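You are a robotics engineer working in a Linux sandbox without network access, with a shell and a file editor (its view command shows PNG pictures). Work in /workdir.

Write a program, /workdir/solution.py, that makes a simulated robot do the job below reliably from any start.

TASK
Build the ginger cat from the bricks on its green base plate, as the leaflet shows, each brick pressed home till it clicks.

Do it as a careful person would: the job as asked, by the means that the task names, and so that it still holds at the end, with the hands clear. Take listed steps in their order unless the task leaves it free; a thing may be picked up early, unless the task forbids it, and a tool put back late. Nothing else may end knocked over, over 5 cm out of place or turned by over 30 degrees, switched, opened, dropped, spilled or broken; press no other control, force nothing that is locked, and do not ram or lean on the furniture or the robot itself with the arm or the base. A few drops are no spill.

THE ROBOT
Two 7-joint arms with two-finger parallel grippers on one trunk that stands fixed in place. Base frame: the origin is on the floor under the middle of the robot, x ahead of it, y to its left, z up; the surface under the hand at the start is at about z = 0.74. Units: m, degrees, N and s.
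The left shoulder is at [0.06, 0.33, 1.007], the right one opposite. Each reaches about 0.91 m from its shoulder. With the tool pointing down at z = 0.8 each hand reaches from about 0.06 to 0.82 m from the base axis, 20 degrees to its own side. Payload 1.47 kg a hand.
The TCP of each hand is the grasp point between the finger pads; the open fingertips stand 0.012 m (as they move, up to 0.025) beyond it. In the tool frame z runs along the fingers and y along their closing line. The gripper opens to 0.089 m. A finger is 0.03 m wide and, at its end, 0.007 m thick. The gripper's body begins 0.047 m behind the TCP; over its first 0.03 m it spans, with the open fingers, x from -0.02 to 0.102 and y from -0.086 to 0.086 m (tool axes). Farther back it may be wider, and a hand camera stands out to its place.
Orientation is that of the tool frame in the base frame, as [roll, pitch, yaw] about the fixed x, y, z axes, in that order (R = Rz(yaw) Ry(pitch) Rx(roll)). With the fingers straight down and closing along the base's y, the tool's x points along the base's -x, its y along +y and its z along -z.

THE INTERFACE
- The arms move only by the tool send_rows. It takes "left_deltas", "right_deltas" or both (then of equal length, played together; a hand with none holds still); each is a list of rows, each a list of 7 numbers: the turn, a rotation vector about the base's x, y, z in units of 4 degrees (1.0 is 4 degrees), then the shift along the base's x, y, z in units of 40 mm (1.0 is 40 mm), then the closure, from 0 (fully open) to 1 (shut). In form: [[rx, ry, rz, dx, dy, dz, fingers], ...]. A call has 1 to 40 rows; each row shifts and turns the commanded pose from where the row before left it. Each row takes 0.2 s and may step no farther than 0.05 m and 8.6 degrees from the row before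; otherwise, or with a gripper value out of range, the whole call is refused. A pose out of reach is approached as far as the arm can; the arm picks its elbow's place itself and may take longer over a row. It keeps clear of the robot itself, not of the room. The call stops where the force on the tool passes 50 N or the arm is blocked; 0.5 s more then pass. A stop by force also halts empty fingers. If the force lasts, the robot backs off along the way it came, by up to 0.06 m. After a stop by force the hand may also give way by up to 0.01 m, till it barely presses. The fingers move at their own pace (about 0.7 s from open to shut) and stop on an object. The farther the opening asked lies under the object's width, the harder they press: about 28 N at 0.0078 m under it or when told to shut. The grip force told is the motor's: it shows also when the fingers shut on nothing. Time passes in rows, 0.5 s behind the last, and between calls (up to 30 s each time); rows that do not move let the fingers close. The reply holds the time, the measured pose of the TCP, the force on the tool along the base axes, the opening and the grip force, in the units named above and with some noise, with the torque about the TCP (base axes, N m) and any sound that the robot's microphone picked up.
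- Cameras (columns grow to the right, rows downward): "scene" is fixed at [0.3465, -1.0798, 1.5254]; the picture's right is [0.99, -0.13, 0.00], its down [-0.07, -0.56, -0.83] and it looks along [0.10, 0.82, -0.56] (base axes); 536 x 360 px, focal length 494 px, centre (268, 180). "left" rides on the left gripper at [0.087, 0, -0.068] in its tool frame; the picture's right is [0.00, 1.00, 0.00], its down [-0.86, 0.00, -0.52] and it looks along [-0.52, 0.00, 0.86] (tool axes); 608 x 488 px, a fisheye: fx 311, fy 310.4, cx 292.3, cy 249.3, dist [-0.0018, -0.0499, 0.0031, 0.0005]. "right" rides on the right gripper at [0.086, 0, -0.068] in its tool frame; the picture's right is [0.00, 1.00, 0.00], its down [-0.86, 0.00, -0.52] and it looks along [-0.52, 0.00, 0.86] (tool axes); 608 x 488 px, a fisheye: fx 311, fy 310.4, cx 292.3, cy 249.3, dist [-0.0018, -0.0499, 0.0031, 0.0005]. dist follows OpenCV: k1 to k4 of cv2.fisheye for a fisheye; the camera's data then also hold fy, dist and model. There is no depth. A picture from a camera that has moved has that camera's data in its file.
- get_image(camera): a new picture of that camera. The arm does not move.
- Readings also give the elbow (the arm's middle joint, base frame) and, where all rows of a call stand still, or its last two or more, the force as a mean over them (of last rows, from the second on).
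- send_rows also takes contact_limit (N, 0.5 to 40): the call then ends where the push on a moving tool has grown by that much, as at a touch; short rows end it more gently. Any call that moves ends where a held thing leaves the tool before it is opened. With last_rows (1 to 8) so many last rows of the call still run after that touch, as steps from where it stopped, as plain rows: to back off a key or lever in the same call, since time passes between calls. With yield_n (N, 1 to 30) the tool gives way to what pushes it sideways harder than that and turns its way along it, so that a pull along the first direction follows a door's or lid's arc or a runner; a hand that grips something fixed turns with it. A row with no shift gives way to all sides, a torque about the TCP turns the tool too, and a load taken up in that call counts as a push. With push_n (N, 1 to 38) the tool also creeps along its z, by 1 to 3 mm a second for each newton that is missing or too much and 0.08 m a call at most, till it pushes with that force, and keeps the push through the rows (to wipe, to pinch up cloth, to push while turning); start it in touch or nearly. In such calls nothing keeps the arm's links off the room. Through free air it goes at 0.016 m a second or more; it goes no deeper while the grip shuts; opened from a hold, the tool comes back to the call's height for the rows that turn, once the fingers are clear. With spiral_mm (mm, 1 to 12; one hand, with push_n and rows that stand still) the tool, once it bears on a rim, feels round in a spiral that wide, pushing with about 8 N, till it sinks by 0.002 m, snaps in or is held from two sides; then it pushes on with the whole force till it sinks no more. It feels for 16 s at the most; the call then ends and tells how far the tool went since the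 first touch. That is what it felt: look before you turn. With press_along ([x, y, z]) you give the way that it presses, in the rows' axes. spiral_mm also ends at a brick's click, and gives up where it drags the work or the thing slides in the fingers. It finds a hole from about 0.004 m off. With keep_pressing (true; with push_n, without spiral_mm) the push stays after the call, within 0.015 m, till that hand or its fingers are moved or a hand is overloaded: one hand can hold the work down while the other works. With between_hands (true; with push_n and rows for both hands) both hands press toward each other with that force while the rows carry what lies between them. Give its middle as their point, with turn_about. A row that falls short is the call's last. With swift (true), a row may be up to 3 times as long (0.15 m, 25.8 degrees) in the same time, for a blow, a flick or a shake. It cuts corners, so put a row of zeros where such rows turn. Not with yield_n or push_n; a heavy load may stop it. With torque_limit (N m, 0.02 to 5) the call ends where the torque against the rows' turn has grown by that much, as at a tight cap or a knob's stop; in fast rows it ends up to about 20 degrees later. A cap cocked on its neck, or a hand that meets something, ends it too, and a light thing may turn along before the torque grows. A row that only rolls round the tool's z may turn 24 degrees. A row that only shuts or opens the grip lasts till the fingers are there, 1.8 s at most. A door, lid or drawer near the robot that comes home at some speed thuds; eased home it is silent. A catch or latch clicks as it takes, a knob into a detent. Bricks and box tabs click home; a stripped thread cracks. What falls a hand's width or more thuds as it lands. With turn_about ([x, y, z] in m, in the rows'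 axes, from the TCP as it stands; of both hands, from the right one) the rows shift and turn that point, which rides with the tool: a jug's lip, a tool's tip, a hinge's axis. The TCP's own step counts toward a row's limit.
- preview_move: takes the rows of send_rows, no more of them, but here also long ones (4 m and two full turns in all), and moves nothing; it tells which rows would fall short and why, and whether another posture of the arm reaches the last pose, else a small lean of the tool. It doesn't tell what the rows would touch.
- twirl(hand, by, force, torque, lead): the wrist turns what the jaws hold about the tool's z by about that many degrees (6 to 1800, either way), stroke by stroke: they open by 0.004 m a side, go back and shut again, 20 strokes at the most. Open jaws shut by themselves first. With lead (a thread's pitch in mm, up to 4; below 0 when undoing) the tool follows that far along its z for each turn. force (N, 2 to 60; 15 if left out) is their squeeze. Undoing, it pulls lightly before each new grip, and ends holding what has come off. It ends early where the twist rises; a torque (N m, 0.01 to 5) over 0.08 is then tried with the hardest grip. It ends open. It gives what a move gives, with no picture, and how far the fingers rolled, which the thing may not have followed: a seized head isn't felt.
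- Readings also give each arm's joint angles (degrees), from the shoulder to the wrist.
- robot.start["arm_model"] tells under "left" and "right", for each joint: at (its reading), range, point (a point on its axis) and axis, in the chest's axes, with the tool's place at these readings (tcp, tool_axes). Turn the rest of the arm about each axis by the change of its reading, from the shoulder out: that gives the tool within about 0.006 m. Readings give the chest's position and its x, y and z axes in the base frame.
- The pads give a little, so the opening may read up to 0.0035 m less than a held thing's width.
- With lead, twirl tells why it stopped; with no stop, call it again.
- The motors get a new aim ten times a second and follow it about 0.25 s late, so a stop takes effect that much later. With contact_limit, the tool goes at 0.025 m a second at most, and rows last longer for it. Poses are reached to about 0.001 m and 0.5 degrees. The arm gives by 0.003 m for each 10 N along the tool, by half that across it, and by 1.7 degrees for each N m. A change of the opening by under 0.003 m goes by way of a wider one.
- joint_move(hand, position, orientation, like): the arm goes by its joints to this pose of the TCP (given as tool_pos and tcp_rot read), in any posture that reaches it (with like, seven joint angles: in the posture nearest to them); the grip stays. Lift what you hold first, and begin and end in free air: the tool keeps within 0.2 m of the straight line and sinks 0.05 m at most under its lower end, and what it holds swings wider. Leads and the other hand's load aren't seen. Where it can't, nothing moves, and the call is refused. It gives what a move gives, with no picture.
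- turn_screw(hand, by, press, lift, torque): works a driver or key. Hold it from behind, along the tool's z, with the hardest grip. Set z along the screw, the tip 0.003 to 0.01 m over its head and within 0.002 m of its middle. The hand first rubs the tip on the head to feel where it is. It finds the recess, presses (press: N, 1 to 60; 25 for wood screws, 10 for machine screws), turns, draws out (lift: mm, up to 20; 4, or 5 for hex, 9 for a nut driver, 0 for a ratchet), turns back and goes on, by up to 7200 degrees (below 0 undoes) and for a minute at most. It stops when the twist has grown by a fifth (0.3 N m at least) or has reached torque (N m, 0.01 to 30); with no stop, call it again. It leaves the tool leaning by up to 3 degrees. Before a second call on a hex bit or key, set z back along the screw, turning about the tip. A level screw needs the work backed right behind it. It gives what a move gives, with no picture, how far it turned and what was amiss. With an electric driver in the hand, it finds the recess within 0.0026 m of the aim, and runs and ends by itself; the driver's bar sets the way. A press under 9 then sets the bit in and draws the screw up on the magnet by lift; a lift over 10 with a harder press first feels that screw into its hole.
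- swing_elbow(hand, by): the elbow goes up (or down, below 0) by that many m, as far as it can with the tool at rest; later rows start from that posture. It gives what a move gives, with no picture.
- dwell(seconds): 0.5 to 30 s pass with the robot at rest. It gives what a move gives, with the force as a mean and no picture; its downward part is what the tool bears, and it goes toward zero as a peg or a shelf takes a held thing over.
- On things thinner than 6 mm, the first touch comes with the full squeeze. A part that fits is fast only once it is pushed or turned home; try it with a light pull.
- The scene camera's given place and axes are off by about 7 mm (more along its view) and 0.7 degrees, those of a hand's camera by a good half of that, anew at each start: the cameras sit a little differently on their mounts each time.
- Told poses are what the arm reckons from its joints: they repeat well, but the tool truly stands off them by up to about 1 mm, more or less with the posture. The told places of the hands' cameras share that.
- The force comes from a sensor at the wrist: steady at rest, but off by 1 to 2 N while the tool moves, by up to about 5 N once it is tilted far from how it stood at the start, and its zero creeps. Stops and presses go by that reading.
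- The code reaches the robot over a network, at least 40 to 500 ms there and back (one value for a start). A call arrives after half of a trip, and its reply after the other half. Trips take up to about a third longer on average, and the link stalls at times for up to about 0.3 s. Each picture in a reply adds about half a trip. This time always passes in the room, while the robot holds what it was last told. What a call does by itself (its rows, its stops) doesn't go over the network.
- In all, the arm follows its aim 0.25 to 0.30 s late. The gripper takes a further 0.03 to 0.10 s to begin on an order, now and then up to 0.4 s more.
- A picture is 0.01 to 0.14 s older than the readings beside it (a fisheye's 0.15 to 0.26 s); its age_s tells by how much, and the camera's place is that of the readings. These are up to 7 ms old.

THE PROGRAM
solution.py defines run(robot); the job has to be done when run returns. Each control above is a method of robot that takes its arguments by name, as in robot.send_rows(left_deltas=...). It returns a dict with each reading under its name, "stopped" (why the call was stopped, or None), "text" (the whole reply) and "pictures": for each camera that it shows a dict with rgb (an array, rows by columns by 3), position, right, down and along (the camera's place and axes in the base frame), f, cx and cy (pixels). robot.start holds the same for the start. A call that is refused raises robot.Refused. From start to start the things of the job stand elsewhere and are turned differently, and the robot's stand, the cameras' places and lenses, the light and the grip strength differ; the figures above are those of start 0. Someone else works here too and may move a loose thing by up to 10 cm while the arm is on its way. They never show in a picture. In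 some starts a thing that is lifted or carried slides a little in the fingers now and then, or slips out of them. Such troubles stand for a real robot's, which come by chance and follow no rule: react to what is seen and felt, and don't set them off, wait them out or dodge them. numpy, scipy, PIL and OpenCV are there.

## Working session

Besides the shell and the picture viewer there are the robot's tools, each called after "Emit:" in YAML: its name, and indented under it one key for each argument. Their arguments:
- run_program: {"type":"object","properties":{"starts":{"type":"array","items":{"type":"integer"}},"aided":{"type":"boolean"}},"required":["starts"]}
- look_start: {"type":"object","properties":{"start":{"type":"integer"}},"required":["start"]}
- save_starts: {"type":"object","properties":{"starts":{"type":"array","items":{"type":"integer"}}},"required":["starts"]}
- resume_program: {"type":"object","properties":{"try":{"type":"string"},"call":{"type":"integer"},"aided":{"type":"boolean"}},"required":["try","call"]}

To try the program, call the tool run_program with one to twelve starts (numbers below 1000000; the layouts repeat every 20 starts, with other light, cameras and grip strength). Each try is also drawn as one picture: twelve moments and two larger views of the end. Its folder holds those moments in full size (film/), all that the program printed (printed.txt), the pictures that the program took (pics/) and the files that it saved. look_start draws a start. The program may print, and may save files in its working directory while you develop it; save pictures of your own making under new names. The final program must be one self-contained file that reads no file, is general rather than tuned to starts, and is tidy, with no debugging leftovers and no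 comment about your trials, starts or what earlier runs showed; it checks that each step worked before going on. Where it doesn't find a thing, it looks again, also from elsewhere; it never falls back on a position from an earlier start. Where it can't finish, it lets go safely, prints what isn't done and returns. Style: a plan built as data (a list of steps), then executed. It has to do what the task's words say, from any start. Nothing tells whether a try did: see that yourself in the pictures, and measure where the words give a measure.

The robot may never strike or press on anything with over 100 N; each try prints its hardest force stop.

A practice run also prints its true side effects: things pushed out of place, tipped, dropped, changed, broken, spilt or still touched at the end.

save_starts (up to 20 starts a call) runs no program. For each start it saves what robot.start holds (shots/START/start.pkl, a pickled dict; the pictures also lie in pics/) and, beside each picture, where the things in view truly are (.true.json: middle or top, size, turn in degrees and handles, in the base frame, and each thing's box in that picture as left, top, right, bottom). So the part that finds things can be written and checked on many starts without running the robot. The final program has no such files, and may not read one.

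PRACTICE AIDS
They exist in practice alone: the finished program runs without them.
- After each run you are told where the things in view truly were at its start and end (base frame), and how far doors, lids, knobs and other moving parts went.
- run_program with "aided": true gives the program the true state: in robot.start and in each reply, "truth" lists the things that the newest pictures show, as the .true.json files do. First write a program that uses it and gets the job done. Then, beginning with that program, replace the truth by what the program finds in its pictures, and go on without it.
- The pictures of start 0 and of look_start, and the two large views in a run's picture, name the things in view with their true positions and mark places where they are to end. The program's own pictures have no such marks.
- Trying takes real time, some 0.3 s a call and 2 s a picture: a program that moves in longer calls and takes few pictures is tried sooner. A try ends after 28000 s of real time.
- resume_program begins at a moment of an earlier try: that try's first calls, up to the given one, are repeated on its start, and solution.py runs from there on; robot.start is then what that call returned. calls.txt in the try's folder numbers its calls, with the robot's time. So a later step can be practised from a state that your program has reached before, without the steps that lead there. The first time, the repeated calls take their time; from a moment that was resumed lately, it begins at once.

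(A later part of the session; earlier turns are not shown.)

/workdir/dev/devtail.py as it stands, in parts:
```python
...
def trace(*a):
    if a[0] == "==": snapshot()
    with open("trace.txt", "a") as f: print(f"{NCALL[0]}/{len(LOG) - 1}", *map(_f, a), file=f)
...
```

Emit:
run_program:
  starts: [100,101,102,103,105,108,109,111]

```text
start 100: the program ran to its end; ended at 1207 s after 644 calls; force stops 0; side effects: none; picture: runs/013_start100/film.png
truly, at the start (base frame, m): green base plate middle [0.507, 0.084, 0.745], turned -26.0 degrees; white two-by-two brick middle [0.682, -0.082, 0.752], turned 154.0 degrees; white two-by-two brick middle [0.482, -0.03, 0.752], turned -72.0 degrees; orange two-by-two brick middle [0.58, -0.051, 0.752], turned 125.0 degrees; orange two-by-two brick middle [0.397, -0.263, 0.752], turned -73.0 degrees; orange two-by-six brick middle [0.497, 0.226, 0.752], turned -8.0 degrees; orange two-by-two brick middle [0.364, -0.324, 0.752], turned 156.0 degrees; brown two-by-two brick middle [0.371, -0.137, 0.752], turned -129.0 degrees; white two-by-two brick middle [0.376, 0.123, 0.752], turned -57.0 degrees; orange two-by-two brick middle [0.694, 0.128, 0.752], turned -176.0 degrees; red two-by-two building plate middle [0.6, 0.321, 0.745], turned 149.0 degrees; brown two-by-two brick middle [0.407, 0.265, 0.752], turned -173.0 degrees; white two-by-four brick middle [0.52, -0.125, 0.752], turned 121.0 degrees; light green one-by-two brick middle [0.335, 0.275, 0.752], turned -17.0 degrees; orange two-by-two brick middle [0.61, 0.238, 0.752], turned 25.0 degrees; light green one-by-two brick middle [0.699, 0.009, 0.752], turned -172.0 degrees
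truly, at the end (base frame, m): green base plate middle [0.498, 0.087, 0.745], turned -28.0 degrees; white two-by-two brick middle [0.469, 0.102, 0.816], turned 153.0 degrees; white two-by-two brick middle [0.526, 0.073, 0.758], turned 63.0 degrees; orange two-by-two brick middle [0.526, 0.072, 0.816], turned -117.0 degrees; orange two-by-two brick middle [0.47, 0.102, 0.777], turned -27.0 degrees; orange two-by-six brick middle [0.498, 0.087, 0.797], turned -27.0 degrees; orange two-by-two brick middle [0.469, 0.102, 0.861], turned -118.0 degrees; brown two-by-two brick middle [0.541, 0.065, 0.854], turned -117.0 degrees; white two-by-two brick middle [0.47, 0.102, 0.758], turned 63.0 degrees; orange two-by-two brick middle [0.541, 0.065, 0.835], turned -117.0 degrees; brown two-by-two brick middle [0.498, 0.087, 0.816], turned 63.0 degrees; white two-by-four brick middle [0.469, 0.102, 0.841], turned 153.0 degrees; orange two-by-two brick middle [0.526, 0.073, 0.777], turned 63.0 degrees; light green one-by-two brick middle [0.491, 0.091, 0.861], turned 62.0 degrees; orange two-by-two sloped brick middle [0.483, 0.094, 0.88], turned 152.0 degrees; orange two-by-two sloped brick middle [0.455, 0.109, 0.88], turned -28.0 degrees
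orange 2x2 of panel 3: the fingers did not close on the brick's sides
orange 2x2 of panel 3: the brick is not where it was seen
brown 2x2 of panel 5: no click was heard
white 2x4 of panel 7: no click was heard
built 18 calls 644 pics 126 real 1509 cpu 146

start 101: the program ran to its end; ended at 1259 s after 681 calls; force stops 0; side effects: none; picture: runs/013_start101/film.png
truly, at the start (base frame, m): green base plate middle [0.573, -0.074, 0.745], turned -90.0 degrees; white two-by-two brick middle [0.669, -0.151, 0.752], turned 50.0 degrees; white two-by-two brick middle [0.526, -0.427, 0.752], turned 157.0 degrees; orange two-by-two brick middle [0.435, 0.15, 0.752], turned 72.0 degrees; orange two-by-two brick middle [0.559, -0.305, 0.752], turned -117.0 degrees; orange two-by-six brick middle [0.618, 0.213, 0.752], turned 134.0 degrees; orange two-by-two brick middle [0.434, 0.047, 0.752], turned 153.0 degrees; brown two-by-two brick middle [0.678, -0.062, 0.752], turned 14.0 degrees; white two-by-two brick middle [0.38, 0.151, 0.752], turned -171.0 degrees; orange two-by-two brick middle [0.576, 0.027, 0.752], turned 74.0 degrees; red two-by-two building plate middle [0.674, 0.115, 0.745], turned 159.0 degrees; brown two-by-two brick middle [0.521, 0.218, 0.752], turned -76.0 degrees; white two-by-four brick middle [0.477, -0.085, 0.752], turned 100.0 degrees; light green one-by-two brick middle [0.711, 0.017, 0.752], turned 68.0 degrees; orange two-by-two brick middle [0.419, -0.119, 0.752], turned -149.0 degrees; light green one-by-two brick middle [0.507, 0.085, 0.752], turned -133.0 degrees
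truly, at the end (base frame, m): green base plate middle [0.557, -0.075, 0.745], turned -91.0 degrees; white two-by-two brick middle [0.556, -0.107, 0.758], turned -1.0 degrees; orange two-by-six brick middle [0.557, -0.075, 0.797], turned 89.0 degrees; brown two-by-two brick middle [0.557, -0.027, 0.854], turned 179.0 degrees; white two-by-four brick middle [0.556, -0.107, 0.841], turned -91.0 degrees; orange two-by-two brick middle [0.556, -0.107, 0.777], turned 89.0 degrees; light green one-by-two brick middle [0.556, -0.131, 0.861], turned 179.0 degrees; orange two-by-two sloped brick middle [0.556, -0.123, 0.88], turned 89.0 degrees; orange two-by-two sloped brick middle [0.556, -0.091, 0.88], turned -91.0 degrees; white round brick middle [0.557, -0.027, 0.873], turned -1.0 degrees
white 2x2 of panel 2: no click was heard
white 2x2 of panel 2: no click was heard
orange 2x2 of panel 3: no click was heard
brown 2x2 of panel 5: no click was heard
orange 2x2 of panel 5: the brick is not where it was seen
orange 2x2 of panel 5: no click was heard
orange 2x2 of panel 8: no click was heard
orange slope of panel 9: the brick is not where it was seen
built 18 calls 681 pics 129 real 1471 cpu 148

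start 102: the program ran to its end; ended at 1845 s after 975 calls; force stops 0; side effects: none; picture: runs/013_start102/film.png
truly, at the start (base frame, m): green base plate middle [0.439, -0.045, 0.745], turned -99.0 degrees; white two-by-two brick middle [0.4, -0.425, 0.752], turned 180.0 degrees; white two-by-two brick middle [0.242, 0.029, 0.752], turned -50.0 degrees; orange two-by-two brick middle [0.279, 0.232, 0.752], turned 11.0 degrees; orange two-by-two brick middle [0.306, -0.024, 0.752], turned -165.0 degrees; orange two-by-six brick middle [0.388, 0.315, 0.752], turned -104.0 degrees; orange two-by-two brick middle [0.233, -0.142, 0.752], turned -46.0 degrees; brown two-by-two brick middle [0.456, -0.205, 0.752], turned -178.0 degrees; white two-by-two brick middle [0.251, 0.144, 0.752], turned -45.0 degrees; orange two-by-two brick middle [0.373, -0.29, 0.752], turned 63.0 degrees; red two-by-two building plate middle [0.618, 0.158, 0.745], turned -102.0 degrees; brown two-by-two brick middle [0.617, 0.02, 0.752], turned -18.0 degrees; white two-by-four brick middle [0.508, 0.068, 0.752], turned 25.0 degrees; light green one-by-two brick middle [0.431, 0.142, 0.752], turned 16.0 degrees; orange two-by-two brick middle [0.287, 0.086, 0.752], turned -175.0 degrees; light green one-by-two brick middle [0.513, 0.361, 0.752], turned 85.0 degrees
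truly, at the end (base frame, m): green base plate middle [0.423, -0.046, 0.745], turned -100.0 degrees; white two-by-two brick middle [0.417, -0.078, 0.758], turned 170.0 degrees; orange two-by-two brick middle [0.429, -0.015, 0.777], turned 170.0 degrees; orange two-by-six brick middle [0.423, -0.046, 0.797], turned 80.0 degrees; orange two-by-two brick middle [0.417, -0.078, 0.777], turned 80.0 degrees; brown two-by-two brick middle [0.423, -0.046, 0.816], turned -10.0 degrees; white two-by-two brick middle [0.429, -0.015, 0.758], turned 80.0 degrees; orange two-by-two brick middle [0.429, -0.015, 0.816], turned -100.0 degrees; brown two-by-two brick middle [0.431, 0.002, 0.854], turned 170.0 degrees; white two-by-four brick middle [0.417, -0.078, 0.841], turned 80.0 degrees; light green one-by-two brick middle [0.421, -0.054, 0.861], turned -10.0 degrees; orange two-by-two brick middle [0.431, 0.001, 0.835], turned 80.0 degrees; light green one-by-two brick middle [0.413, -0.101, 0.861], turned -10.0 degrees; orange two-by-two sloped brick middle [0.42, -0.062, 0.88], turned -100.0 degrees; orange two-by-two sloped brick middle [0.414, -0.094, 0.88], turned 80.0 degrees; white round brick middle [0.431, 0.002, 0.873], turned 169.0 degrees
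white 2x2 of panel 2: the fingers did not close on the brick's sides
white 2x2 of panel 2: the brick is not where it was seen
brown 2x2 of panel 5: the brick did not go onto its studs
red flat of panel 6: the brick sits askew in the fingers
red flat of panel 6: the brick sits askew in the fingers
orange 2x2 of panel 6: the brick did not go onto its studs
brown 2x2 of panel 7: the brick sits askew in the fingers
brown 2x2 of panel 7: the brick sits askew in the fingers
brown 2x2 of panel 7: no click was heard
built 18 calls 975 pics 168 real 2027 cpu 155

start 103: the program ran to its end; ended at 1249 s after 765 calls; force stops 0; side effects: none; picture: runs/013_start103/film.png
truly, at the start (base frame, m): green base plate middle [0.433, -0.035, 0.745], turned -151.0 degrees; white two-by-two brick middle [0.32, -0.101, 0.752], turned 10.0 degrees; white two-by-two brick middle [0.549, -0.049, 0.752], turned 159.0 degrees; orange two-by-two brick middle [0.64, 0.136, 0.752], turned 28.0 degrees; orange two-by-two brick middle [0.357, -0.211, 0.752], turned 125.0 degrees; orange two-by-six brick middle [0.589, 0.238, 0.752], turned 146.0 degrees; orange two-by-two brick middle [0.613, -0.156, 0.752], turned 162.0 degrees; brown two-by-two brick middle [0.577, -0.318, 0.752], turned 7.0 degrees; white two-by-two brick middle [0.618, -0.099, 0.752], turned -160.0 degrees; orange two-by-two brick middle [0.332, -0.446, 0.752], turned 59.0 degrees; red two-by-two building plate middle [0.688, -0.08, 0.745], turned 65.0 degrees; brown two-by-two brick middle [0.418, 0.076, 0.752], turned 151.0 degrees; white two-by-four brick middle [0.468, -0.241, 0.752], turned -168.0 degrees; light green one-by-two brick middle [0.311, -0.037, 0.752], turned -32.0 degrees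; orange two-by-two brick middle [0.604, 0.062, 0.752], turned 144.0 degrees; light green one-by-two brick middle [0.435, 0.19, 0.752], turned -155.0 degrees
truly, at the end (base frame, m): green base plate middle [0.413, -0.038, 0.745], turned -150.0 degrees; orange two-by-two brick middle [0.44, -0.022, 0.816], turned -60.0 degrees; brown two-by-two brick middle [0.454, -0.013, 0.854], turned 120.0 degrees; brown two-by-two brick middle [0.412, -0.038, 0.816], turned 30.0 degrees; white two-by-four brick middle [0.385, -0.054, 0.841], turned -150.0 degrees; orange two-by-two brick middle [0.454, -0.014, 0.835], turned -60.0 degrees; light green one-by-two brick middle [0.406, -0.042, 0.86], turned 120.0 degrees; orange two-by-two sloped brick middle [0.372, -0.062, 0.88], turned 30.0 degrees; orange two-by-two sloped brick middle [0.399, -0.045, 0.88], turned -149.0 degrees; white round brick middle [0.454, -0.013, 0.873], turned 120.0 degrees
orange 2x6 of panel 4: no click was heard
brown 2x2 of panel 5: no click was heard
red flat of panel 6: the fingers did not close on the brick's sides
red flat of panel 6: the brick is not where it was seen
orange slope of panel 9: the brick did not go onto its studs
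built 18 calls 765 pics 141 real 1594 cpu 147

start 105: the program ran to its end; ended at 2088 s after 736 calls; force stops 0; side effects: none; picture: runs/013_start105/film.png
truly, at the start (base frame, m): green base plate middle [0.669, -0.024, 0.745], turned 93.0 degrees; white two-by-two brick middle [0.436, -0.054, 0.752], turned 124.0 degrees; white two-by-two brick middle [0.519, -0.045, 0.752], turned 149.0 degrees; orange two-by-two brick middle [0.648, 0.097, 0.752], turned 56.0 degrees; orange two-by-two brick middle [0.491, -0.131, 0.752], turned 81.0 degrees; orange two-by-six brick middle [0.461, 0.245, 0.752], turned 148.0 degrees; orange two-by-two brick middle [0.435, -0.413, 0.752], turned -23.0 degrees; brown two-by-two brick middle [0.623, -0.222, 0.752], turned -98.0 degrees; white two-by-two brick middle [0.355, 0.045, 0.752], turned -147.0 degrees; orange two-by-two brick middle [0.539, -0.236, 0.752], turned 39.0 degrees; red two-by-two building plate middle [0.405, -0.125, 0.745], turned 171.0 degrees; brown two-by-two brick middle [0.465, 0.355, 0.752], turned -4.0 degrees; white two-by-four brick middle [0.434, 0.135, 0.752], turned -130.0 degrees; light green one-by-two brick middle [0.501, 0.019, 0.752], turned -73.0 degrees; orange two-by-two brick middle [0.736, 0.3, 0.752], turned -8.0 degrees; light green one-by-two brick middle [0.323, 0.148, 0.752], turned 22.0 degrees
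truly, at the end (base frame, m): green base plate middle [0.649, -0.021, 0.745], turned 97.0 degrees; white two-by-two brick middle [0.645, 0.011, 0.758], turned 7.0 degrees; white two-by-two brick middle [0.519, -0.045, 0.752], turned 149.0 degrees; orange two-by-two brick middle [0.648, 0.097, 0.752], turned 56.0 degrees; orange two-by-two brick middle [0.645, 0.011, 0.777], turned -83.0 degrees; orange two-by-six brick middle [0.649, -0.021, 0.796], turned 97.0 degrees; orange two-by-two brick middle [0.652, -0.052, 0.777], turned 7.0 degrees; brown two-by-two brick middle [0.623, -0.222, 0.752], turned -98.0 degrees; white two-by-two brick middle [0.652, -0.052, 0.758], turned 7.0 degrees; orange two-by-two brick middle [0.539, -0.236, 0.752], turned 39.0 degrees; brown two-by-two brick middle [0.465, 0.355, 0.752], turned -4.0 degrees; white two-by-four brick middle [0.434, 0.135, 0.752], turned -130.0 degrees; orange two-by-two brick middle [0.736, 0.3, 0.752], turned -8.0 degrees; light green one-by-two brick middle [0.323, 0.148, 0.752], turned 22.0 degrees; orange two-by-two sloped brick middle [0.593, 0.166, 0.752], turned -55.0 degrees; orange two-by-two sloped brick middle [0.728, 0.124, 0.752], turned 22.0 degrees
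white 2x2 of panel 2: the fingers did not close on the brick's sides
white 2x2 of panel 2: the brick is not where it was seen
white 2x2 of panel 2: the brick did not go onto its studs
orange 2x6 of panel 4: no click was heard
white 2x2 of panel 5: no such brick was found
white 2x2 of panel 5: no such brick was found
white 2x2 of panel 5: no such brick was found
white 2x2 of panel 5: no such brick was found
white 2x2 of panel 5: no such brick was found
white 2x2 of panel 5: no such brick was found
Stopped: no such brick was found
Not done: white 2x2 of panel 5, brown 2x2 of panel 5, orange 2x2 of panel 5, red flat of panel 6, orange 2x2 of panel 6, white 2x4 of panel 7, brown 2x2 of panel 7, lime 1x2 of panel 8, orange 2x2 of panel 8, lime 1x2 of panel 8, orange slope of panel 9, orange slope of panel 9, white round of panel 9
built 5 calls 736 pics 173 real 2520 cpu 894

start 108: the program ran to its end; ended at 1331 s after 676 calls; force stops 0; side effects: none; picture: runs/013_start108/film.png
truly, at the start (base frame, m): green base plate middle [0.375, -0.067, 0.745], turned -108.0 degrees; white two-by-two brick middle [0.228, -0.147, 0.752], turned 99.0 degrees; white two-by-two brick middle [0.489, -0.11, 0.752], turned 70.0 degrees; orange two-by-two brick middle [0.428, 0.383, 0.752], turned 97.0 degrees; orange two-by-two brick middle [0.44, -0.201, 0.752], turned -151.0 degrees; orange two-by-six brick middle [0.333, 0.093, 0.752], turned 168.0 degrees; orange two-by-two brick middle [0.417, -0.34, 0.752], turned -18.0 degrees; brown two-by-two brick middle [0.464, 0.047, 0.752], turned 40.0 degrees; white two-by-two brick middle [0.295, 0.16, 0.752], turned 153.0 degrees; orange two-by-two brick middle [0.267, -0.224, 0.752], turned 62.0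 degrees; red two-by-two building plate middle [0.325, 0.339, 0.745], turned 101.0 degrees; brown two-by-two brick middle [0.506, 0.231, 0.752], turned -125.0 degrees; white two-by-four brick middle [0.25, -0.034, 0.752], turned -106.0 degrees; light green one-by-two brick middle [0.554, 0.307, 0.752], turned -84.0 degrees; orange two-by-two brick middle [0.69, 0.165, 0.752], turned -35.0 degrees; light green one-by-two brick middle [0.593, 0.074, 0.752], turned 123.0 degrees
truly, at the end (base frame, m): green base plate middle [0.374, -0.07, 0.745], turned -108.0 degrees; white two-by-two brick middle [0.364, -0.1, 0.758], turned 72.0 degrees; white two-by-two brick middle [0.331, 0.201, 0.752], turned -180.0 degrees; orange two-by-two brick middle [0.428, 0.383, 0.752], turned 97.0 degrees; orange two-by-two brick middle [0.44, -0.201, 0.752], turned -151.0 degrees; orange two-by-six brick middle [0.371, -0.074, 0.801], turned -109.0 degrees; orange two-by-two brick middle [0.364, -0.1, 0.777], turned 162.0 degrees; brown two-by-two brick middle [0.464, 0.047, 0.752], turned 40.0 degrees; red two-by-two building plate middle [0.325, 0.339, 0.745], turned 101.0 degrees; brown two-by-two brick middle [0.506, 0.231, 0.752], turned -125.0 degrees; white two-by-four brick middle [0.25, -0.034, 0.752], turned -106.0 degrees; light green one-by-two brick middle [0.554, 0.307, 0.752], turned -84.0 degrees; orange two-by-two brick middle [0.69, 0.165, 0.752], turned -35.0 degrees; light green one-by-two brick middle [0.593, 0.074, 0.752], turned 123.0 degrees; orange two-by-two sloped brick middle [0.613, 0.183, 0.752], turned -60.0 degrees; orange two-by-two sloped brick middle [0.459, 0.145, 0.752], turned -147.0 degrees
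white 2x2 of panel 2: no click was heard
white 2x2 of panel 2: no click was heard
orange 2x2 of panel 3: the arm does not reach the seat
orange 2x6 of panel 4: the brick is not where it was seen
orange 2x6 of panel 4: no click was heard
white 2x2 of panel 5: the brick did not go onto its studs
white 2x2 of panel 5: the brick did not go onto its studs
white 2x2 of panel 5: the brick is not where it was seen
white 2x2 of panel 5: no such brick was found
white 2x2 of panel 5: no such brick was found
white 2x2 of panel 5: no such brick was found
Stopped: no such brick was found
Not done: white 2x2 of panel 5, brown 2x2 of panel 5, orange 2x2 of panel 5, red flat of panel 6, orange 2x2 of panel 6, white 2x4 of panel 7, brown 2x2 of panel 7, lime 1x2 of panel 8, orange 2x2 of panel 8, lime 1x2 of panel 8, orange slope of panel 9, orange slope of panel 9, white round of panel 9
built 5 calls 676 pics 129 real 1616 cpu 308

start 109: the program ran to its end; ended at 1188 s after 699 calls; force stops 0; side effects: none; picture: runs/013_start109/film.png
truly, at the start (base frame, m): green base plate middle [0.454, -0.011, 0.745], turned -88.0 degrees; white two-by-two brick middle [0.284, -0.222, 0.752], turned 97.0 degrees; white two-by-two brick middle [0.597, -0.169, 0.752], turned 49.0 degrees; orange two-by-two brick middle [0.305, -0.025, 0.752], turned 94.0 degrees; orange two-by-two brick middle [0.479, -0.192, 0.752], turned -63.0 degrees; orange two-by-six brick middle [0.474, 0.318, 0.752], turned 157.0 degrees; orange two-by-two brick middle [0.472, -0.11, 0.752], turned 70.0 degrees; brown two-by-two brick middle [0.407, -0.241, 0.752], turned 16.0 degrees; white two-by-two brick middle [0.617, 0.142, 0.752], turned 160.0 degrees; orange two-by-two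 brick middle [0.589, -0.355, 0.752], turned -56.0 degrees; red two-by-two building plate middle [0.572, -0.047, 0.745], turned -16.0 degrees; brown two-by-two brick middle [0.593, 0.239, 0.752], turned -112.0 degrees; white two-by-four brick middle [0.459, 0.164, 0.752], turned -41.0 degrees; light green one-by-two brick middle [0.538, 0.032, 0.752], turned -17.0 degrees; orange two-by-two brick middle [0.637, 0.056, 0.752], turned -39.0 degrees; light green one-by-two brick middle [0.315, 0.249, 0.752], turned 58.0 degrees
truly, at the end (base frame, m): green base plate middle [0.43, -0.018, 0.745], turned -87.0 degrees; orange two-by-two brick middle [0.428, 0.014, 0.816], turned 3.0 degrees; orange two-by-two brick middle [0.427, 0.03, 0.835], turned 93.0 degrees; brown two-by-two brick middle [0.427, 0.03, 0.854], turned 93.0 degrees; orange two-by-two sloped brick middle [0.431, -0.065, 0.88], turned 93.0 degrees; orange two-by-two sloped brick middle [0.43, -0.033, 0.88], turned -87.0 degrees; white round brick middle [0.427, 0.03, 0.873], turned -87.0 degrees
white 2x2 of panel 5: no click was heard
orange 2x2 of panel 5: no click was heard
white round of panel 9: the brick sits askew in the fingers
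built 18 calls 699 pics 131 real 1435 cpu 118

start 111: the program ran to its end; ended at 1163 s after 307 calls; force stops 0; side effects: none; picture: runs/013_start111/film.png
truly, at the start (base frame, m): green base plate middle [0.681, -0.275, 0.745], turned 84.0 degrees; white two-by-two brick middle [0.609, -0.496, 0.752], turned 156.0 degrees; white two-by-two brick middle [0.546, -0.414, 0.752], turned -164.0 degrees; orange two-by-two brick middle [0.488, -0.078, 0.752], turned -118.0 degrees; orange two-by-two brick middle [0.566, -0.222, 0.752], turned 24.0 degrees; orange two-by-six brick middle [0.634, 0.16, 0.752], turned -162.0 degrees; orange two-by-two brick middle [0.583, -0.077, 0.752], turned 17.0 degrees; brown two-by-two brick middle [0.416, -0.135, 0.752], turned 118.0 degrees; white two-by-two brick middle [0.423, 0.107, 0.752], turned 33.0 degrees; orange two-by-two brick middle [0.452, -0.276, 0.752], turned -98.0 degrees; red two-by-two building plate middle [0.649, 0.034, 0.745], turned -123.0 degrees; brown two-by-two brick middle [0.718, -0.062, 0.752], turned 121.0 degrees; white two-by-four brick middle [0.454, 0.026, 0.752], turned -71.0 degrees; light green one-by-two brick middle [0.636, -0.037, 0.752], turned -93.0 degrees; orange two-by-two brick middle [0.494, -0.144, 0.752], turned 72.0 degrees; light green one-by-two brick middle [0.552, -0.133, 0.752], turned -6.0 degrees
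truly, at the end (base frame, m): green base plate middle [0.68, -0.275, 0.745], turned 85.0 degrees; white two-by-two brick middle [0.609, -0.496, 0.752], turned 156.0 degrees; white two-by-two brick middle [0.546, -0.414, 0.752], turned -164.0 degrees; orange two-by-two brick middle [0.488, -0.078, 0.752], turned -118.0 degrees; orange two-by-two brick middle [0.566, -0.222, 0.752], turned 24.0 degrees; orange two-by-six brick middle [0.634, 0.16, 0.752], turned -162.0 degrees; orange two-by-two brick middle [0.583, -0.077, 0.752], turned 17.0 degrees; white two-by-two brick middle [0.678, -0.307, 0.758], turned 175.0 degrees; orange two-by-two brick middle [0.452, -0.276, 0.752], turned -98.0 degrees; red two-by-two building plate middle [0.649, 0.034, 0.745], turned -123.0 degrees; brown two-by-two brick middle [0.718, -0.062, 0.752], turned 121.0 degrees; white two-by-four brick middle [0.454, 0.026, 0.752], turned -71.0 degrees; light green one-by-two brick middle [0.636, -0.037, 0.752], turned -93.0 degrees; orange two-by-two brick middle [0.494, -0.144, 0.752], turned 72.0 degrees; light green one-by-two brick middle [0.552, -0.133, 0.752], turned -6.0 degrees; orange two-by-two sloped brick middle [0.466, 0.26, 0.752], turned -60.0 degrees
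white 2x2 of panel 2: the brick is not where it was seen
white 2x2 of panel 2: the brick is not where it was seen
white 2x2 of panel 2: no such brick was found
white 2x2 of panel 2: no such brick was found
white 2x2 of panel 2: no such brick was found
white 2x2 of panel 2: the brick is not where it was seen
Stopped: the brick is not where it was seen
Not done: white 2x2 of panel 2, orange 2x2 of panel 3, orange 2x2 of panel 3, orange 2x6 of panel 4, white 2x2 of panel 5, brown 2x2 of panel 5, orange 2x2 of panel 5, red flat of panel 6, orange 2x2 of panel 6, white 2x4 of panel 7, brown 2x2 of panel 7, lime 1x2 of panel 8, orange 2x2 of panel 8, lime 1x2 of panel 8, orange slope of panel 9, orange slope of panel 9, white round of panel 9
built 1 calls 307 pics 101 real 1575 cpu 615
```

```bash
cd /workdir; cat > dev/sumr.py <<'E'
import sys,re,glob
for d in sorted(glob.glob(f'/workdir/runs/{sys.argv[1]}*')):
    out=[];cur=None
    for l in open(d+'/trace.txt'):
        w=l.split()
        if w[1]=='==': cur=[w[2][0]+w[3]+':'+w[0].split('/')[0]+' ']; out.append(cur)
        elif cur is None: continue
        elif w[1]=='way': cur.append(w[3][0].upper())
        elif w[1]=='push': cur.append('C' if w[3]=='True' else 's' if float(w[2])>1.5 else 'x')
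        elif w[1]=='SLID': cur.append('~')
        elif w[1]=='thumb': cur.append('T')
        elif w[1]=='put': cur.append('P')
        elif w[1]=='unwind': cur.append('u')
        elif w[1]=='elbow': cur.append('e')
        elif 'heard: click' in l: cur.append('!')
        elif 'thud' in l: cur.append('#')
    print(d[-12:],' | '.join(''.join(c) for c in out))
E
python dev/sumr.py 013; sed -n 30,75p runs/013_start108/trace.txt | cut -c1-170
```

```text
013_start100 w2x2:39 uLe!C | w2x2:69 Le!C | o2x2:97 uRe | o2x2:108 Re | o2x2:114 Ree!C | o2x2:144 uLxT! | o2x6:188 L!C | w2x2:215 Re!C | b2x2:244 Lee~x!sT | o2x2:303 L~sT! | rflat:341 L!C | o2x2:367 L!C | w2x4:392 R!sT | b2x2:434 R!C | l1x2:462 L~sT! | o2x2:501 Re!C | l1x2:530 L!C | oslope:556 R!C | oslope:584 Le!C | wround:614 Re!C
013_start101 w2x2:39 R!sT | w2x2:80 Lees!T | o2x2:127 Re!C | o2x2:156 Lee!sT | o2x6:202 L!C | w2x2:230 R!C | b2x2:257 L!sT | o2x2:299 R | o2x2:303 Lee!sT | rflat:349 L!C | o2x2:377 Lx!C | w2x4:415 uRee!C | b2x2:447 uRex!C | l1x2:490 Re!C | o2x2:518 eR!sT | l1x2:567 Le!C | oslope:595 L!C | oslope:621 L | oslope:624 Le~!C | wround:652 R!C
013_start102 w2x2:39 R!C | w2x2:67 Le | w2x2:77 uLe | w2x2:84 uLee!C | o2x2:116 uRe!C | o2x2:145 uLee!C | o2x6:177 L!C | w2x2:203 Ree~!C | b2x2:236 Ree~!xxxxxxx | b2x2:345 ePuRee!C | o2x2:386 Ree!C | rflat:417 Le~ | rflat:430 PL | rflat:447 PuRe!C | o2x2:484 Lee~xxxxx~xx | o2x2:593 ePuRex!C | w2x4:644 R!C | b2x2:670 L | b2x2:681 PL | b2x2:698 ePR!sT | l1x2:749 uLx!sT! | o2x2:801 Ree!x!C | l1x2:845 L!C | oslope:871 Lex!C | oslope:912 Lee~~!C | wround:945 R!Cu
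013_start103 w2x2:39 R!C | w2x2:65 R!C | o2x2:91 R!C | o2x2:117 R!C | o2x6:143 RePuL!sTT | w2x2:215 uRee!C | b2x2:247 Lee!sT | o2x2:293 Re!C | rflat:323 R | rflat:331 R | rflat:334 R!C | o2x2:361 uL~~xx!C | w2x4:414 uRee!C | b2x2:446 Re!C | l1x2:476 Ree!C | o2x2:506 Le~!C | l1x2:535 Le!C | oslope:563 Lee!C | oslope:594 L~~xxxxxx!x | oslope:699 PL!C | wround:733 uRe!C
013_start105 w2x2:39 R | w2x2:46 R | w2x2:49 Rx!C | w2x2:87 Lexxxxxxx | w2x2:195 ePL!C | o2x2:233 uR~xxsT! | o2x2:299 LexxxT! | o2x6:369 Lx!sTT | w2x2:435 eeeee | w2x2:485 eeeee | w2x2:535 eeeee | w2x2:585 eee | w2x2:631 eeeeeee | w2x2:685 eeeee
013_start108 w2x2:43 Re!sT | w2x2:87 Lee!sT | o2x2:133 uRe | o2x2:153 PR!C | o2x2:186 uLee!C | o2x6:218 uLe | o2x6:225 Rees~TT | w2x2:283 uRexxxxxxx | w2x2:391 PuLxxxxxxx | w2x2:504 PL | w2x2:514 ueeeeeeee | w2x2:571 eeeeee | w2x2:623 eeeeee
013_start109 w2x2:39 R~sT! | w2x2:77 R!C | o2x2:104 R!C | o2x2:130 R!C | o2x6:157 RPLes~TT! | w2x2:226 Le!sT | b2x2:270 Rx!C | o2x2:310 uLeex!sT | rflat:370 Ree!C | o2x2:402 Re!C | w2x4:430 Lee!C | b2x2:463 Le!C | l1x2:492 Lee!C | o2x2:525 LsT! | l1x2:563 L!C | oslope:588 Ree!C | oslope:619 uL!C | wround:647 Ree | wround:662 ePL!C
013_start111 w2x2:81 Rex!C | w2x2:123 R | w2x2:126 R | w2x2:131 eeeeeee | w2x2:184 eeeee | w2x2:234 eeeeee | w2x2:286 eeR
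34/10    gap [-0.80 -0.30 -0.10] [-0.14 0.04 -0.04]
35/11 plate (0.608 0.608) ([371.96 -68.98 739.06] 72 [0.56 -0.16])
36/11 elbow right [1.00 -12.00 32.00 141.00 8.00 49.00 -23.00] [0.383 -0.118 0.890]
37/11    -> [1.00 -12.00 32.00 141.00 8.00 49.00 -23.00] [-0.14 -0.61 0.00] 93.6
39/12 plate (0.6 0.6) ([371.83 -65.79 739.71] 71.9 [0.54 -0.44])
40/12 elbow right [0.00 -2.00 46.00 132.00 2.00 50.00 65.00] [0.356 -0.018 0.890]
41/12    -> [0.00 -2.00 46.00 132.00 2.00 50.00 65.00] [-0.60 0.01 0.30] 100
43/13 plate (0.621 0.621) ([375.04 -64.81 739.46] 71.9 [0.45 -0.48])
43/13 mount right 6 [1.94 -0.33 -0.88] [-0.12 0.16 0.17] 0.199
43/13 dropped from the map (orange 2x2) [0.516 -0.022 0.750] ((white round))
43/13 dropped from the map (brown 2x2) [0.254 -0.019 0.750] ((white 2x4))
43/13 survey 18 lacks {}
43/13 == white 2x2 of panel 2
44/13    gap [-1.00 -1.20 0.10] [0.00 0.10 -0.20]
45/13 way 1.26 right (white 2x2) [0.227 -0.147 0.750] twist 128 145 lean 7.02e-15 0
47/14 close-up [0.32 0.11 0.02] -0.292 0.671 room 0.0442
50/14 gripped 0.0315 27.7 [-0.10 0.10 0.20] [-0.44 -0.46 -0.00] [-0.10 0.10 0.04]
51/15 held [-0.26 -0.50 -0.00] [-0.00 -0.03 0.14] 0.55
53/15 elbow right [6.00 1.00 31.00 147.00 -1.00 33.00 -34.00] [0.365 -0.099 0.807]
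54/15    -> [6.00 1.00 31.00 147.00 -1.00 33.00 -34.00] [0.53 -0.04 0.10] 144
56/16 held [0.50 0.16 -0.01] [-0.00 -0.03 -0.01] 0.597
56/16    free [1.06 0.19 -0.56] [0.00 -0.27 0.11] 0.619
56/16 plate (0.714) ([374.48 -67.64 739.80] -108 [-0.17 -0.01])
59/17 held [-0.24 0.15 -0.01] [-0.00 -0.05 0.26] 0.593
59/17    free [0.25 0.16 -0.24] [-0.01 -0.88 0.28] 0.606
59/17 plate (0.714) ([374.44 -67.36 739.76] -108 [-0.18 -0.04])
60/17      . hover [0.21 -0.50 8.39] [0.19 -0.21 0.15] J (6 5 31 147 -5 29 -30) t 150 241
61/17      . edge [0.37 0.61 7.49] [0.19 -0.21 0.15]
62/17      . edge [0.31 0.48 6.39] [0.19 -0.21 0.15]
63/17      . touch [0.37 0.61 3.59] [0.19 -0.21 0.25] F [0.54 -0.35 1.20] at (-34 23)
64/17      . 3 [0.37 0.61 3.39] [0.19 -0.21 0.25] F [1.07 -0.70 2.90] at (-21 18)
65/17      . 7 [0.34 0.66 3.19] [0.40 0.09 -0.15] F [-0.13 -0.25 6.30] at (-9 11)
66/17      . 11.3 [0.25 0.75 2.69] [0.40 0.19 -0.05] F [-0.13 -1.20 10.20] at (-5 5)
67/17      . 15.7 [0.12 0.50 0.49] [0.70 0.48 -0.06] F [-0.85 1.62 10.70] at (-6 7)
68/17      . 20 [0.34 0.36 0.09] [0.50 0.49 0.05] F [-1.55 0.23 17.50] at (3 -2)
69/17      . 20 [0.42 0.32 -0.01] [0.60 0.38 -0.06] F [-0.44 1.33 19.70] at (4 -6)
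70/17    ! right (heard: click) [0.363 -0.099 0.778] [0.30 0.40 2.70] 0.0315
70/17      . eased [1.06 -0.69 0.19] [0.20 0.09 -0.05] F [-0.19 -0.06 2.70] at (-30 64)
70/17 push 3.4 False [3.09 -5.04] aside [0.00 0.00]
71/18 held [0.11 0.08 -0.01] [0.00 -0.01 0.05] 0.549
71/18    free [1.92 -0.06 -1.30] [0.02 -1.06 -0.10] 0.582
71/18 plate (0.719) ([373.39 -68.54 739.60] -108 [-0.22 -0.04])
71/18 seated? right cam-x [-0.29 0.15 0.34] [0.20 0.08 0.24] False
74/19 plate (0.703) ([373.01 -68.11 739.88] -108 [-0.15 0.02])
77/19 thumb
78/19      . touch [0.10 -0.49 3.40] [0.20 -0.20 0.00] F [0.22 -0.03 0.00] at (-8 -1)
```

```bash
cd /workdir && cat > dev/presses.py <<'E'
import sys,re,glob
# compact per-press view: z(F) sequence
def nums(s): return [float(x) for x in s.split()]
def parse(d):
    P=[];name='';click=False
    for l in open(d+'/trace.txt'):
        w=l.split()
        if w[1]=='==': name=w[2][0]+w[3]+w[-1]
        elif 'heard: click' in l: click=True
        elif w[1]=='thumb' or (w[1]=='.' and w[2]=='hover'): P.append(dict(name=name,call=w[0],kind=w[1] if w[1]=='thumb' else 'press',S=[])); click=False
        elif w[1]=='.' and w[2]!='edge':
            g=re.findall(r'[\[(]([^\])]*)[\])]',l); P[-1]['S'].append((w[2],nums(g[0]),nums(g[1]),nums(g[2]),nums(g[3]),click)); click=False
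        elif w[1]=='seated?': P[-1]['seated']=' '.join(w[2:-1])
    return P
def show(p):
    S=p['S']
    if not S: return
    m=S[-2]
    print(p['call'],p['name'],p['kind'][0],'xy%.1f,%.1f'%tuple(S[0][1][:2]),' '.join('%.1f/%.0f%s'%(s[1][2],s[3][2],'!'*s[5]) for s in S),'tilt%.1f,%.1f'%tuple(m[2][:2]),'at%d,%d'%tuple(m[4]),p.get('seated',''))
if __name__=='__main__':
    for d in sorted(glob.glob(f'/workdir/runs/{sys.argv[1]}*')):
        print(d[-12:])
        for p in parse(d):
            c=int(p['call'].split('/')[0]); S=p['S']
            if S and eval(sys.argv[2]): show(p)
E
python dev/presses.py 013 "S[-1][5]" | cut -c1-190
```

```text
013_start100
276/57 b2x25 p xy0.4,-0.2 2.9/0 1.9/3 1.7/6 1.3/9 -1.1/12 -1.2/19 -1.2/19 -1.2/4! tilt-0.1,0.6 at9,-2 left cam-x [1.87 0.02 -1.44] [-0.13 -0.01 0.17]
407/81 w2x47 p xy0.0,-0.2 3.3/0 2.9/3 2.8/6 1.1/8 -0.4/13 -0.5/18 -0.5/21 -0.1/4! tilt-0.8,0.0 at8,9 right cam-x [-0.07 0.11 0.21] [-0.13 -0.29 0.05]
013_start101
53/17 w2x22 p xy0.4,0.5 3.9/1 3.1/3 3.0/5 2.4/11 0.1/11 0.0/19 0.0/20 -0.1/3! tilt0.8,0.2 at5,-8 right cam-x [-0.06 -0.23 0.07] [0.22 0.09 -0.21]
175/35 o2x23 p xy0.2,-0.4 4.0/-0 3.4/2 2.9/6 0.6/7 0.2/15 0.2/19 0.2/19 0.1/3! tilt0.5,-0.6 at-13,-11 left cam+x [-0.11 -0.11 -0.08] [0.11 -0.21 0.40]
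272/53 b2x25 p xy0.2,0.0 3.8/2 3.7/3 3.6/6 3.1/11 0.7/12 0.7/20 0.7/20 0.5/1! tilt0.6,-0.6 at-15,-9 left cam+x [0.39 -0.18 0.35] [0.00 -0.26 0.54]
322/60 o2x25 p xy0.7,0.1 3.8/1 3.5/3 3.3/6 2.8/9 0.3/12 0.3/20 0.3/21 0.2/4! tilt0.8,-0.4 at-11,-8 left cam+x [-0.02 -0.24 0.09] [0.10 -0.01 0.23]
540/101 o2x28 p xy0.3,-0.1 3.7/2 3.6/3 3.2/6 2.9/10 0.4/11 0.3/19 0.3/19 0.3/4! tilt0.9,0.1 at8,-9 right cam+x [0.17 0.25 0.29] [0.30 0.12 -0.10]
013_start102
722/126 b2x27 p xy-0.3,0.0 3.8/1 3.4/2 3.0/7 2.8/9 -0.0/10 -0.1/19 -0.1/20 -0.2/4! tilt0.8,0.6 at6,-8 right cam-x [0.14 0.04 -0.51] [0.40 0.18 -0.04]
778/133 l1x28 p xy-0.1,-0.3 4.1/0 3.3/3 3.2/5 3.0/11 2.5/15 -1.7/14 -1.8/20 -1.7/3! tilt0.8,-0.6 at-8,-4 left cam+x [1.79 -0.20 -1.79] [0.20 -0.02 0.12]
013_start103
176/44 o2x64 p xy0.2,0.4 4.0/-0 3.2/3 3.1/6 2.7/13 2.0/20 0.0/26 -0.4/28 -0.5/4! tilt1.7,0.6 at4,-7 left cam-x [0.23 0.29 -0.40] [0.67 0.12 0.08]
266/56 b2x25 p xy0.1,0.1 3.9/-0 3.6/3 3.4/6 2.9/10 0.7/11 0.6/20 0.6/20 0.3/3! tilt0.9,0.2 at4,-7 left cam+x [0.29 0.05 0.38] [0.20 0.15 0.17]
687/126 oslope9 p xy0.6,0.2 3.4/0 2.9/2 2.9/6 2.9/10 2.8/15 2.8/19 2.6/20 2.9/4! tilt1.0,-0.1 at3,-8 
013_start105
396/62 o2x64 p xy-0.2,0.3 3.2/0 2.5/3 2.1/7 1.9/12 -1.0/18 -1.3/28 -1.3/31 -1.3/3! tilt1.5,-0.6 at-12,-5 left cam+x [-1.02 -0.10 -1.23] [0.52 -0.53 -0.20]
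013_start108
60/17 w2x22 p xy0.4,0.6 3.6/1 3.4/3 3.2/6 2.7/10 0.5/11 0.1/18 -0.0/20 0.2/3! tilt0.6,0.4 at4,-6 right cam-x [-0.29 0.15 0.34] [0.20 0.08 0.24]
106/23 w2x22 p xy0.2,0.5 3.8/0 3.4/2 3.1/7 2.8/10 0.0/11 0.0/19 0.0/21 -0.1/3! tilt0.8,-0.2 at-7,-9 left cam-x [0.36 0.18 -0.26] [0.20 -0.07 0.20]
013_start109
243/50 w2x25 p xy-0.1,0.2 3.2/-0 3.0/3 2.7/5 -0.0/8 -0.2/13 -0.3/20 -0.3/19 -0.4/3! tilt0.8,-0.5 at-9,-9 left cam+x [-0.29 0.03 -0.33] [0.40 -0.08 -0.34]
343/64 o2x25 p xy0.3,0.3 4.2/0 3.5/3 3.2/6 2.9/10 0.3/11 0.3/20 0.3/20 0.1/2! tilt0.6,-0.4 at-10,-7 left cam+x [-0.40 0.01 -0.32] [0.10 -0.02 0.15]
013_start111
```

```bash
cd /workdir && python dev/presses.py 013_start100 "c>140 and c<520" | cut -c1-190;  python dev/presses.py 013_start102 "(c>236 and c<345) or (c>484 and c<640) or 749<c<845" | cut -c1-190; grep -h -B2 SLID runs/013*/trace.txt | grep -v "SLID\|--" | paste - - | cut -c1-170
```

```text
013_start100
160/37 o2x23 p xy-0.2,-0.5 3.8/0 3.6/3 3.6/7 3.6/12 3.7/14 3.7/20 3.7/20 2.6/3 tilt-0.0,0.8 at10,0 left cam-x [0.10 0.00 2.91] [0.00 -0.11 0.09]
180/40 o2x23 t xy-0.1,-0.4 3.2/0 2.9/3 2.8/7 1.3/9 -0.5/16! -0.5/3 tilt-0.3,0.6 at4,1 
202/44 o2x64 p xy0.6,0.0 3.8/0 3.1/3 3.0/6 2.6/14 0.5/17 -0.8/26! -0.6/5 tilt-0.2,1.3 at7,-3 left cam-x [-0.34 0.03 -0.79] [-0.10 0.66 -0.06]
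232/50 w2x25 p xy0.2,-0.5 3.4/0 3.0/3 2.9/6 1.2/8 -0.3/12! -0.3/3 tilt-0.6,0.1 at9,12 right cam-x [0.41 0.01 -0.12] [-0.11 -0.04 -0.09]
263/56 b2x25 p xy0.1,-0.6 2.9/0 3.1/3 3.1/7 3.1/10 3.2/14 3.0/20 3.0/20 2.8/5 tilt-0.1,0.5 at11,-1 
276/57 b2x25 p xy0.4,-0.2 2.9/0 1.9/3 1.7/6 1.3/9 -1.1/12 -1.2/19 -1.2/19 -1.2/4! tilt-0.1,0.6 at9,-2 left cam-x [1.87 0.02 -1.44] [-0.13 -0.01 0.17]
293/59 b2x25 t xy-0.6,0.1 2.6/0 1.3/-0 -0.3/4 -0.4/12 -0.5/17 -0.6/22 -0.6/24 -0.4/5 tilt-0.1,1.2 at5,1 
317/63 o2x25 p xy0.4,0.2 3.1/0 2.7/2 2.3/5 1.2/9 -0.6/13 -0.6/18 -0.6/19 -0.6/5 tilt0.1,0.5 at13,1 left cam-x [0.87 0.00 -0.43] [-0.04 0.09 0.14]
334/65 o2x25 t xy0.8,-0.8 3.3/-0 1.3/-0 -0.1/4 -0.3/10! -0.2/4 tilt-0.1,0.7 at4,-2 
355/69 rflat6 p xy-0.6,-0.5 3.4/1 3.4/2 3.0/6 2.4/10 -0.0/9! -0.0/5 tilt-0.2,0.4 at5,-3 left cam-x [0.07 0.11 -0.14] [-0.20 0.04 0.05]
381/75 o2x26 p xy-0.9,0.3 4.1/1 3.1/1 2.2/5 -0.3/7! -0.3/3 tilt0.1,0.3 at15,5 left cam-x [0.35 0.01 -0.46] [-0.01 -0.13 0.11]
407/81 w2x47 p xy0.0,-0.2 3.3/0 2.9/3 2.8/6 1.1/8 -0.4/13 -0.5/18 -0.5/21 -0.1/4! tilt-0.8,0.0 at8,9 right cam-x [-0.07 0.11 0.21] [-0.13 -0.29 0.05]
424/83 w2x47 t xy-1.2,-0.1 2.5/0 0.5/-0 0.3/6 0.3/11 0.2/17 0.2/24 0.2/24 0.0/4 tilt-1.4,0.4 at5,5 
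448/87 b2x27 p xy-0.5,-0.4 3.5/2 3.4/3 3.1/6 2.4/10 0.1/12 -0.0/19 -0.1/21! -0.1/3 tilt-0.7,0.3 at6,10 right cam-x [-0.45 0.04 0.21] [0.10 0.04 0.14]
477/93 l1x28 p xy0.6,-0.5 4.2/-0 2.3/-0 0.8/5 -1.7/6 -2.0/12 -2.2/18 -2.4/20 -2.0/6 tilt-0.1,1.4 at-9,6 left cam-x [2.82 0.09 -2.34] [-0.05 0.33 0.06]
494/95 l1x28 t xy-0.4,-0.5 3.0/0 2.1/-0 -0.3/3 -0.9/8! -0.8/5 tilt-0.2,0.5 at-1,-7 
518/99 o2x28 p xy-0.1,-0.1 4.0/1 3.7/3 3.5/6 1.2/8 0.1/14! 0.1/2 tilt-0.9,0.5 at-11,8 right cam+x [-0.16 -0.00 -0.15] [-0.40 0.13 -0.22]
013_start102
255/55 b2x25 p xy0.5,0.0 3.7/0 3.1/2 3.1/9 3.1/10 2.8/15 2.5/18! 2.2/21 2.0/-0 tilt0.6,0.4 at-2,-2 
268/56 b2x25 p xy0.3,0.8 4.2/0 2.3/1 2.2/6 2.2/11 2.2/17 2.2/19 2.2/20 2.1/0 tilt0.5,0.4 at-1,-5 
281/57 b2x25 p xy0.1,0.8 3.9/0 2.7/0 2.3/7 2.3/11 2.3/16 2.2/19 2.2/19 2.3/3 tilt0.7,0.5 at0,-5 
294/58 b2x25 p xy0.2,-0.1 4.1/0 2.9/2 2.8/6 2.6/11 2.5/15 2.4/21 2.4/19 2.7/1 tilt0.7,0.4 at-1,-1 
307/59 b2x25 p xy0.6,0.4 4.1/0 2.5/0 2.2/7 2.2/11 2.1/17 2.1/19 2.1/19 2.4/3 tilt0.7,0.8 at-7,-3 
320/60 b2x25 p xy0.2,0.4 3.7/-0 2.6/1 2.5/7 2.3/11 2.3/15 2.3/19 2.1/23 2.5/1 tilt0.4,0.5 at-3,2 
333/61 b2x25 p xy-0.4,0.2 3.2/0 2.2/0 2.0/7 2.0/11 1.9/17 1.8/19 1.8/19 2.1/4 tilt0.4,0.5 at3,-2 
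503/93 o2x26 p xy0.7,-0.8 3.7/-0 2.0/1 1.9/6 1.9/11 1.5/15 1.2/18 1.1/20 1.3/5 tilt0.8,-0.8 at6,-2 
516/94 o2x26 p xy-0.2,0.2 3.1/0 1.7/0 1.2/6 1.3/10 1.4/15 1.3/20 1.3/20 1.4/3 tilt0.7,-0.7 at9,-11 
529/95 o2x26 p xy-0.2,0.0 3.4/-0 1.8/1 1.7/7 1.7/10 1.6/16 1.6/18 1.6/20 1.8/3 tilt0.8,-0.8 at8,-7 
542/96 o2x26 p xy-0.3,0.1 3.4/0 1.4/0 1.2/6 1.1/10 1.2/15 1.1/20 1.1/19 1.3/3 tilt0.8,-0.9 at11,-9 
555/97 o2x26 p xy-0.3,-0.2 3.1/-0 1.7/-0 1.4/6 1.3/11 1.3/15 0.8/19 0.7/20 1.0/5 tilt1.2,-0.8 at7,3 
568/98 o2x26 p xy-0.1,0.4 3.7/0 3.6/3 3.5/6 3.4/10 3.3/15 3.5/19 3.4/20 3.8/5 tilt1.3,-0.8 at3,-2 
581/99 o2x26 p xy0.0,-0.3 4.0/0 3.9/3 3.8/6 3.7/10 3.6/17 3.6/18 3.5/21 3.9/5 tilt1.3,-0.5 at4,2 
620/105 o2x26 p xy-0.3,0.4 4.0/-0 4.0/3 4.0/6 4.0/12 3.9/14 3.8/18 3.7/20 3.6/5 tilt0.7,0.6 at11,-10 
633/106 o2x26 p xy0.1,0.4 3.6/0 2.5/3 1.5/6 -0.9/6! -0.6/1 tilt0.3,0.2 at11,-3 right cam-x [0.40 0.07 -0.60] [0.09 0.02 0.05]
765/132 l1x28 p xy0.7,0.5 3.7/0 3.6/3 3.5/6 3.5/11 3.3/15 2.8/18 2.7/20 2.9/4 tilt0.8,-0.8 at-6,-10 
778/133 l1x28 p xy-0.1,-0.3 4.1/0 3.3/3 3.2/5 3.0/11 2.5/15 -1.7/14 -1.8/20 -1.7/3! tilt0.8,-0.6 at-8,-4 left cam+x [1.79 -0.20 -1.79] [0.20 -0.02 0.12]
795/135 l1x28 t xy-0.3,0.2 2.5/-0 0.6/-0 -1.3/4! -1.3/2 tilt0.3,-0.4 at-8,14 
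820/139 o2x28 p xy0.4,-0.5 4.8/3 4.8/3 4.5/6 3.9/9! 3.8/13 3.5/20 3.5/19 3.5/5 tilt0.8,0.5 at-1,-5 
833/140 o2x28 p xy0.0,0.8 4.2/0 3.0/3 2.6/5 2.1/10 -0.4/9! -0.3/3 tilt0.5,0.4 at1,0 right cam-x [0.46 -0.01 -0.24] [0.10 0.10 0.32]
259/55 held [1.89 1.38 -0.01] [-0.00 -0.05 0.00] 0.498	259/55    free [3.26 1.38 -0.90] [-0.03 -0.87 0.04] 0.553
313/62 held [2.69 -0.05 -0.01] [0.00 -0.02 -0.29] 0.606	313/62    free [3.32 -0.14 -0.42] [0.06 -1.09 -0.26] 0.652
473/92 held [2.24 -0.81 -0.00] [0.00 0.01 -0.29] 0.552	473/92    free [3.71 -1.07 -2.03] [0.04 2.31 -0.22] 0.633
636/119 held [1.97 0.68 -0.01] [0.00 -0.00 0.25] 0.45	636/119    free [1.29 0.82 -0.75] [-0.01 -0.17 0.07] 0.49
218/48 held [-2.59 1.45 -0.00] [-0.00 0.01 0.24] 0.245	218/48    free [2.20 0.19 -5.18] [-0.04 -0.17 0.08] 0.527
251/54 held [1.24 0.46 -0.01] [0.00 0.04 0.05] 0.426	251/54    free [2.68 0.38 -1.10] [0.01 -0.48 0.06] 0.461
430/78 held [2.11 0.80 -0.00] [0.00 0.01 0.09] 0.213	430/78    free [-1.32 0.74 -3.43] [-0.00 2.94 -0.09] 0.261
499/92 held [0.16 0.24 0.00] [0.00 -0.01 -0.19] 0.189	499/92    free [2.26 1.97 -1.47] [-0.04 -1.20 0.04] 0.504
567/98 held [-0.21 -0.53 0.00] [-0.01 0.02 -0.02] 0.397	567/98    free [-2.12 0.08 2.81] [-0.05 -1.10 0.35] 0.544
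927/158 held [2.15 1.00 0.00] [-0.00 -0.00 -0.00] 0.213	927/158    free [7.60 0.70 -1.81] [-0.02 -0.07 -0.21] 0.391
930/159 held [-0.24 0.48 -0.00] [0.00 -0.01 0.27] 0.219	930/159    free [-6.28 1.73 -6.61] [-0.02 -9.59 0.19] 0.363
373/75 held [0.07 0.45 -0.00] [0.00 0.01 0.15] 0.258	373/75    free [6.91 1.40 -5.34] [-0.07 -3.30 0.59] 0.426
376/76 held [0.17 0.01 0.01] [-0.00 -0.02 0.25] 0.486	376/76    free [-5.97 0.99 5.29] [0.02 2.75 -0.36] 0.657
519/101 held [-1.60 0.82 -0.02] [0.00 -0.00 0.04] 0.634	519/101    free [-2.22 0.85 -0.79] [0.01 -0.39 -0.14] 0.671
605/119 held [0.83 0.47 0.00] [0.00 0.00 0.17] 0.275	605/119    free [4.48 1.30 -6.23] [-0.03 4.24 -0.07] 0.431
608/120 held [0.08 -0.26 0.00] [0.00 0.01 0.06] 0.458	608/120    free [-3.14 0.62 4.52] [0.03 -2.97 0.00] 0.631
246/43 held [0.02 -1.13 -0.00] [-0.00 -0.03 0.05] 0.307	246/43    free [1.33 -1.69 -0.76] [0.06 -1.30 -0.31] 0.438
255/48 held [2.36 -0.91 0.03] [-0.01 -0.52 0.31] 0.628	255/48    free [2.70 -1.04 0.03] [-0.19 -1.12 0.24] 0.658
49/16 held [-4.31 1.40 -0.01] [0.00 0.01 -0.26] 0.35	49/16    free [-0.69 0.50 -3.59] [0.05 -0.42 -0.37] 0.622
200/45 held [0.10 0.06 0.05] [-0.00 0.01 0.13] 0.368	200/45    free [-0.30 -0.22 1.75] [-0.28 1.96 0.41] 0.639
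```

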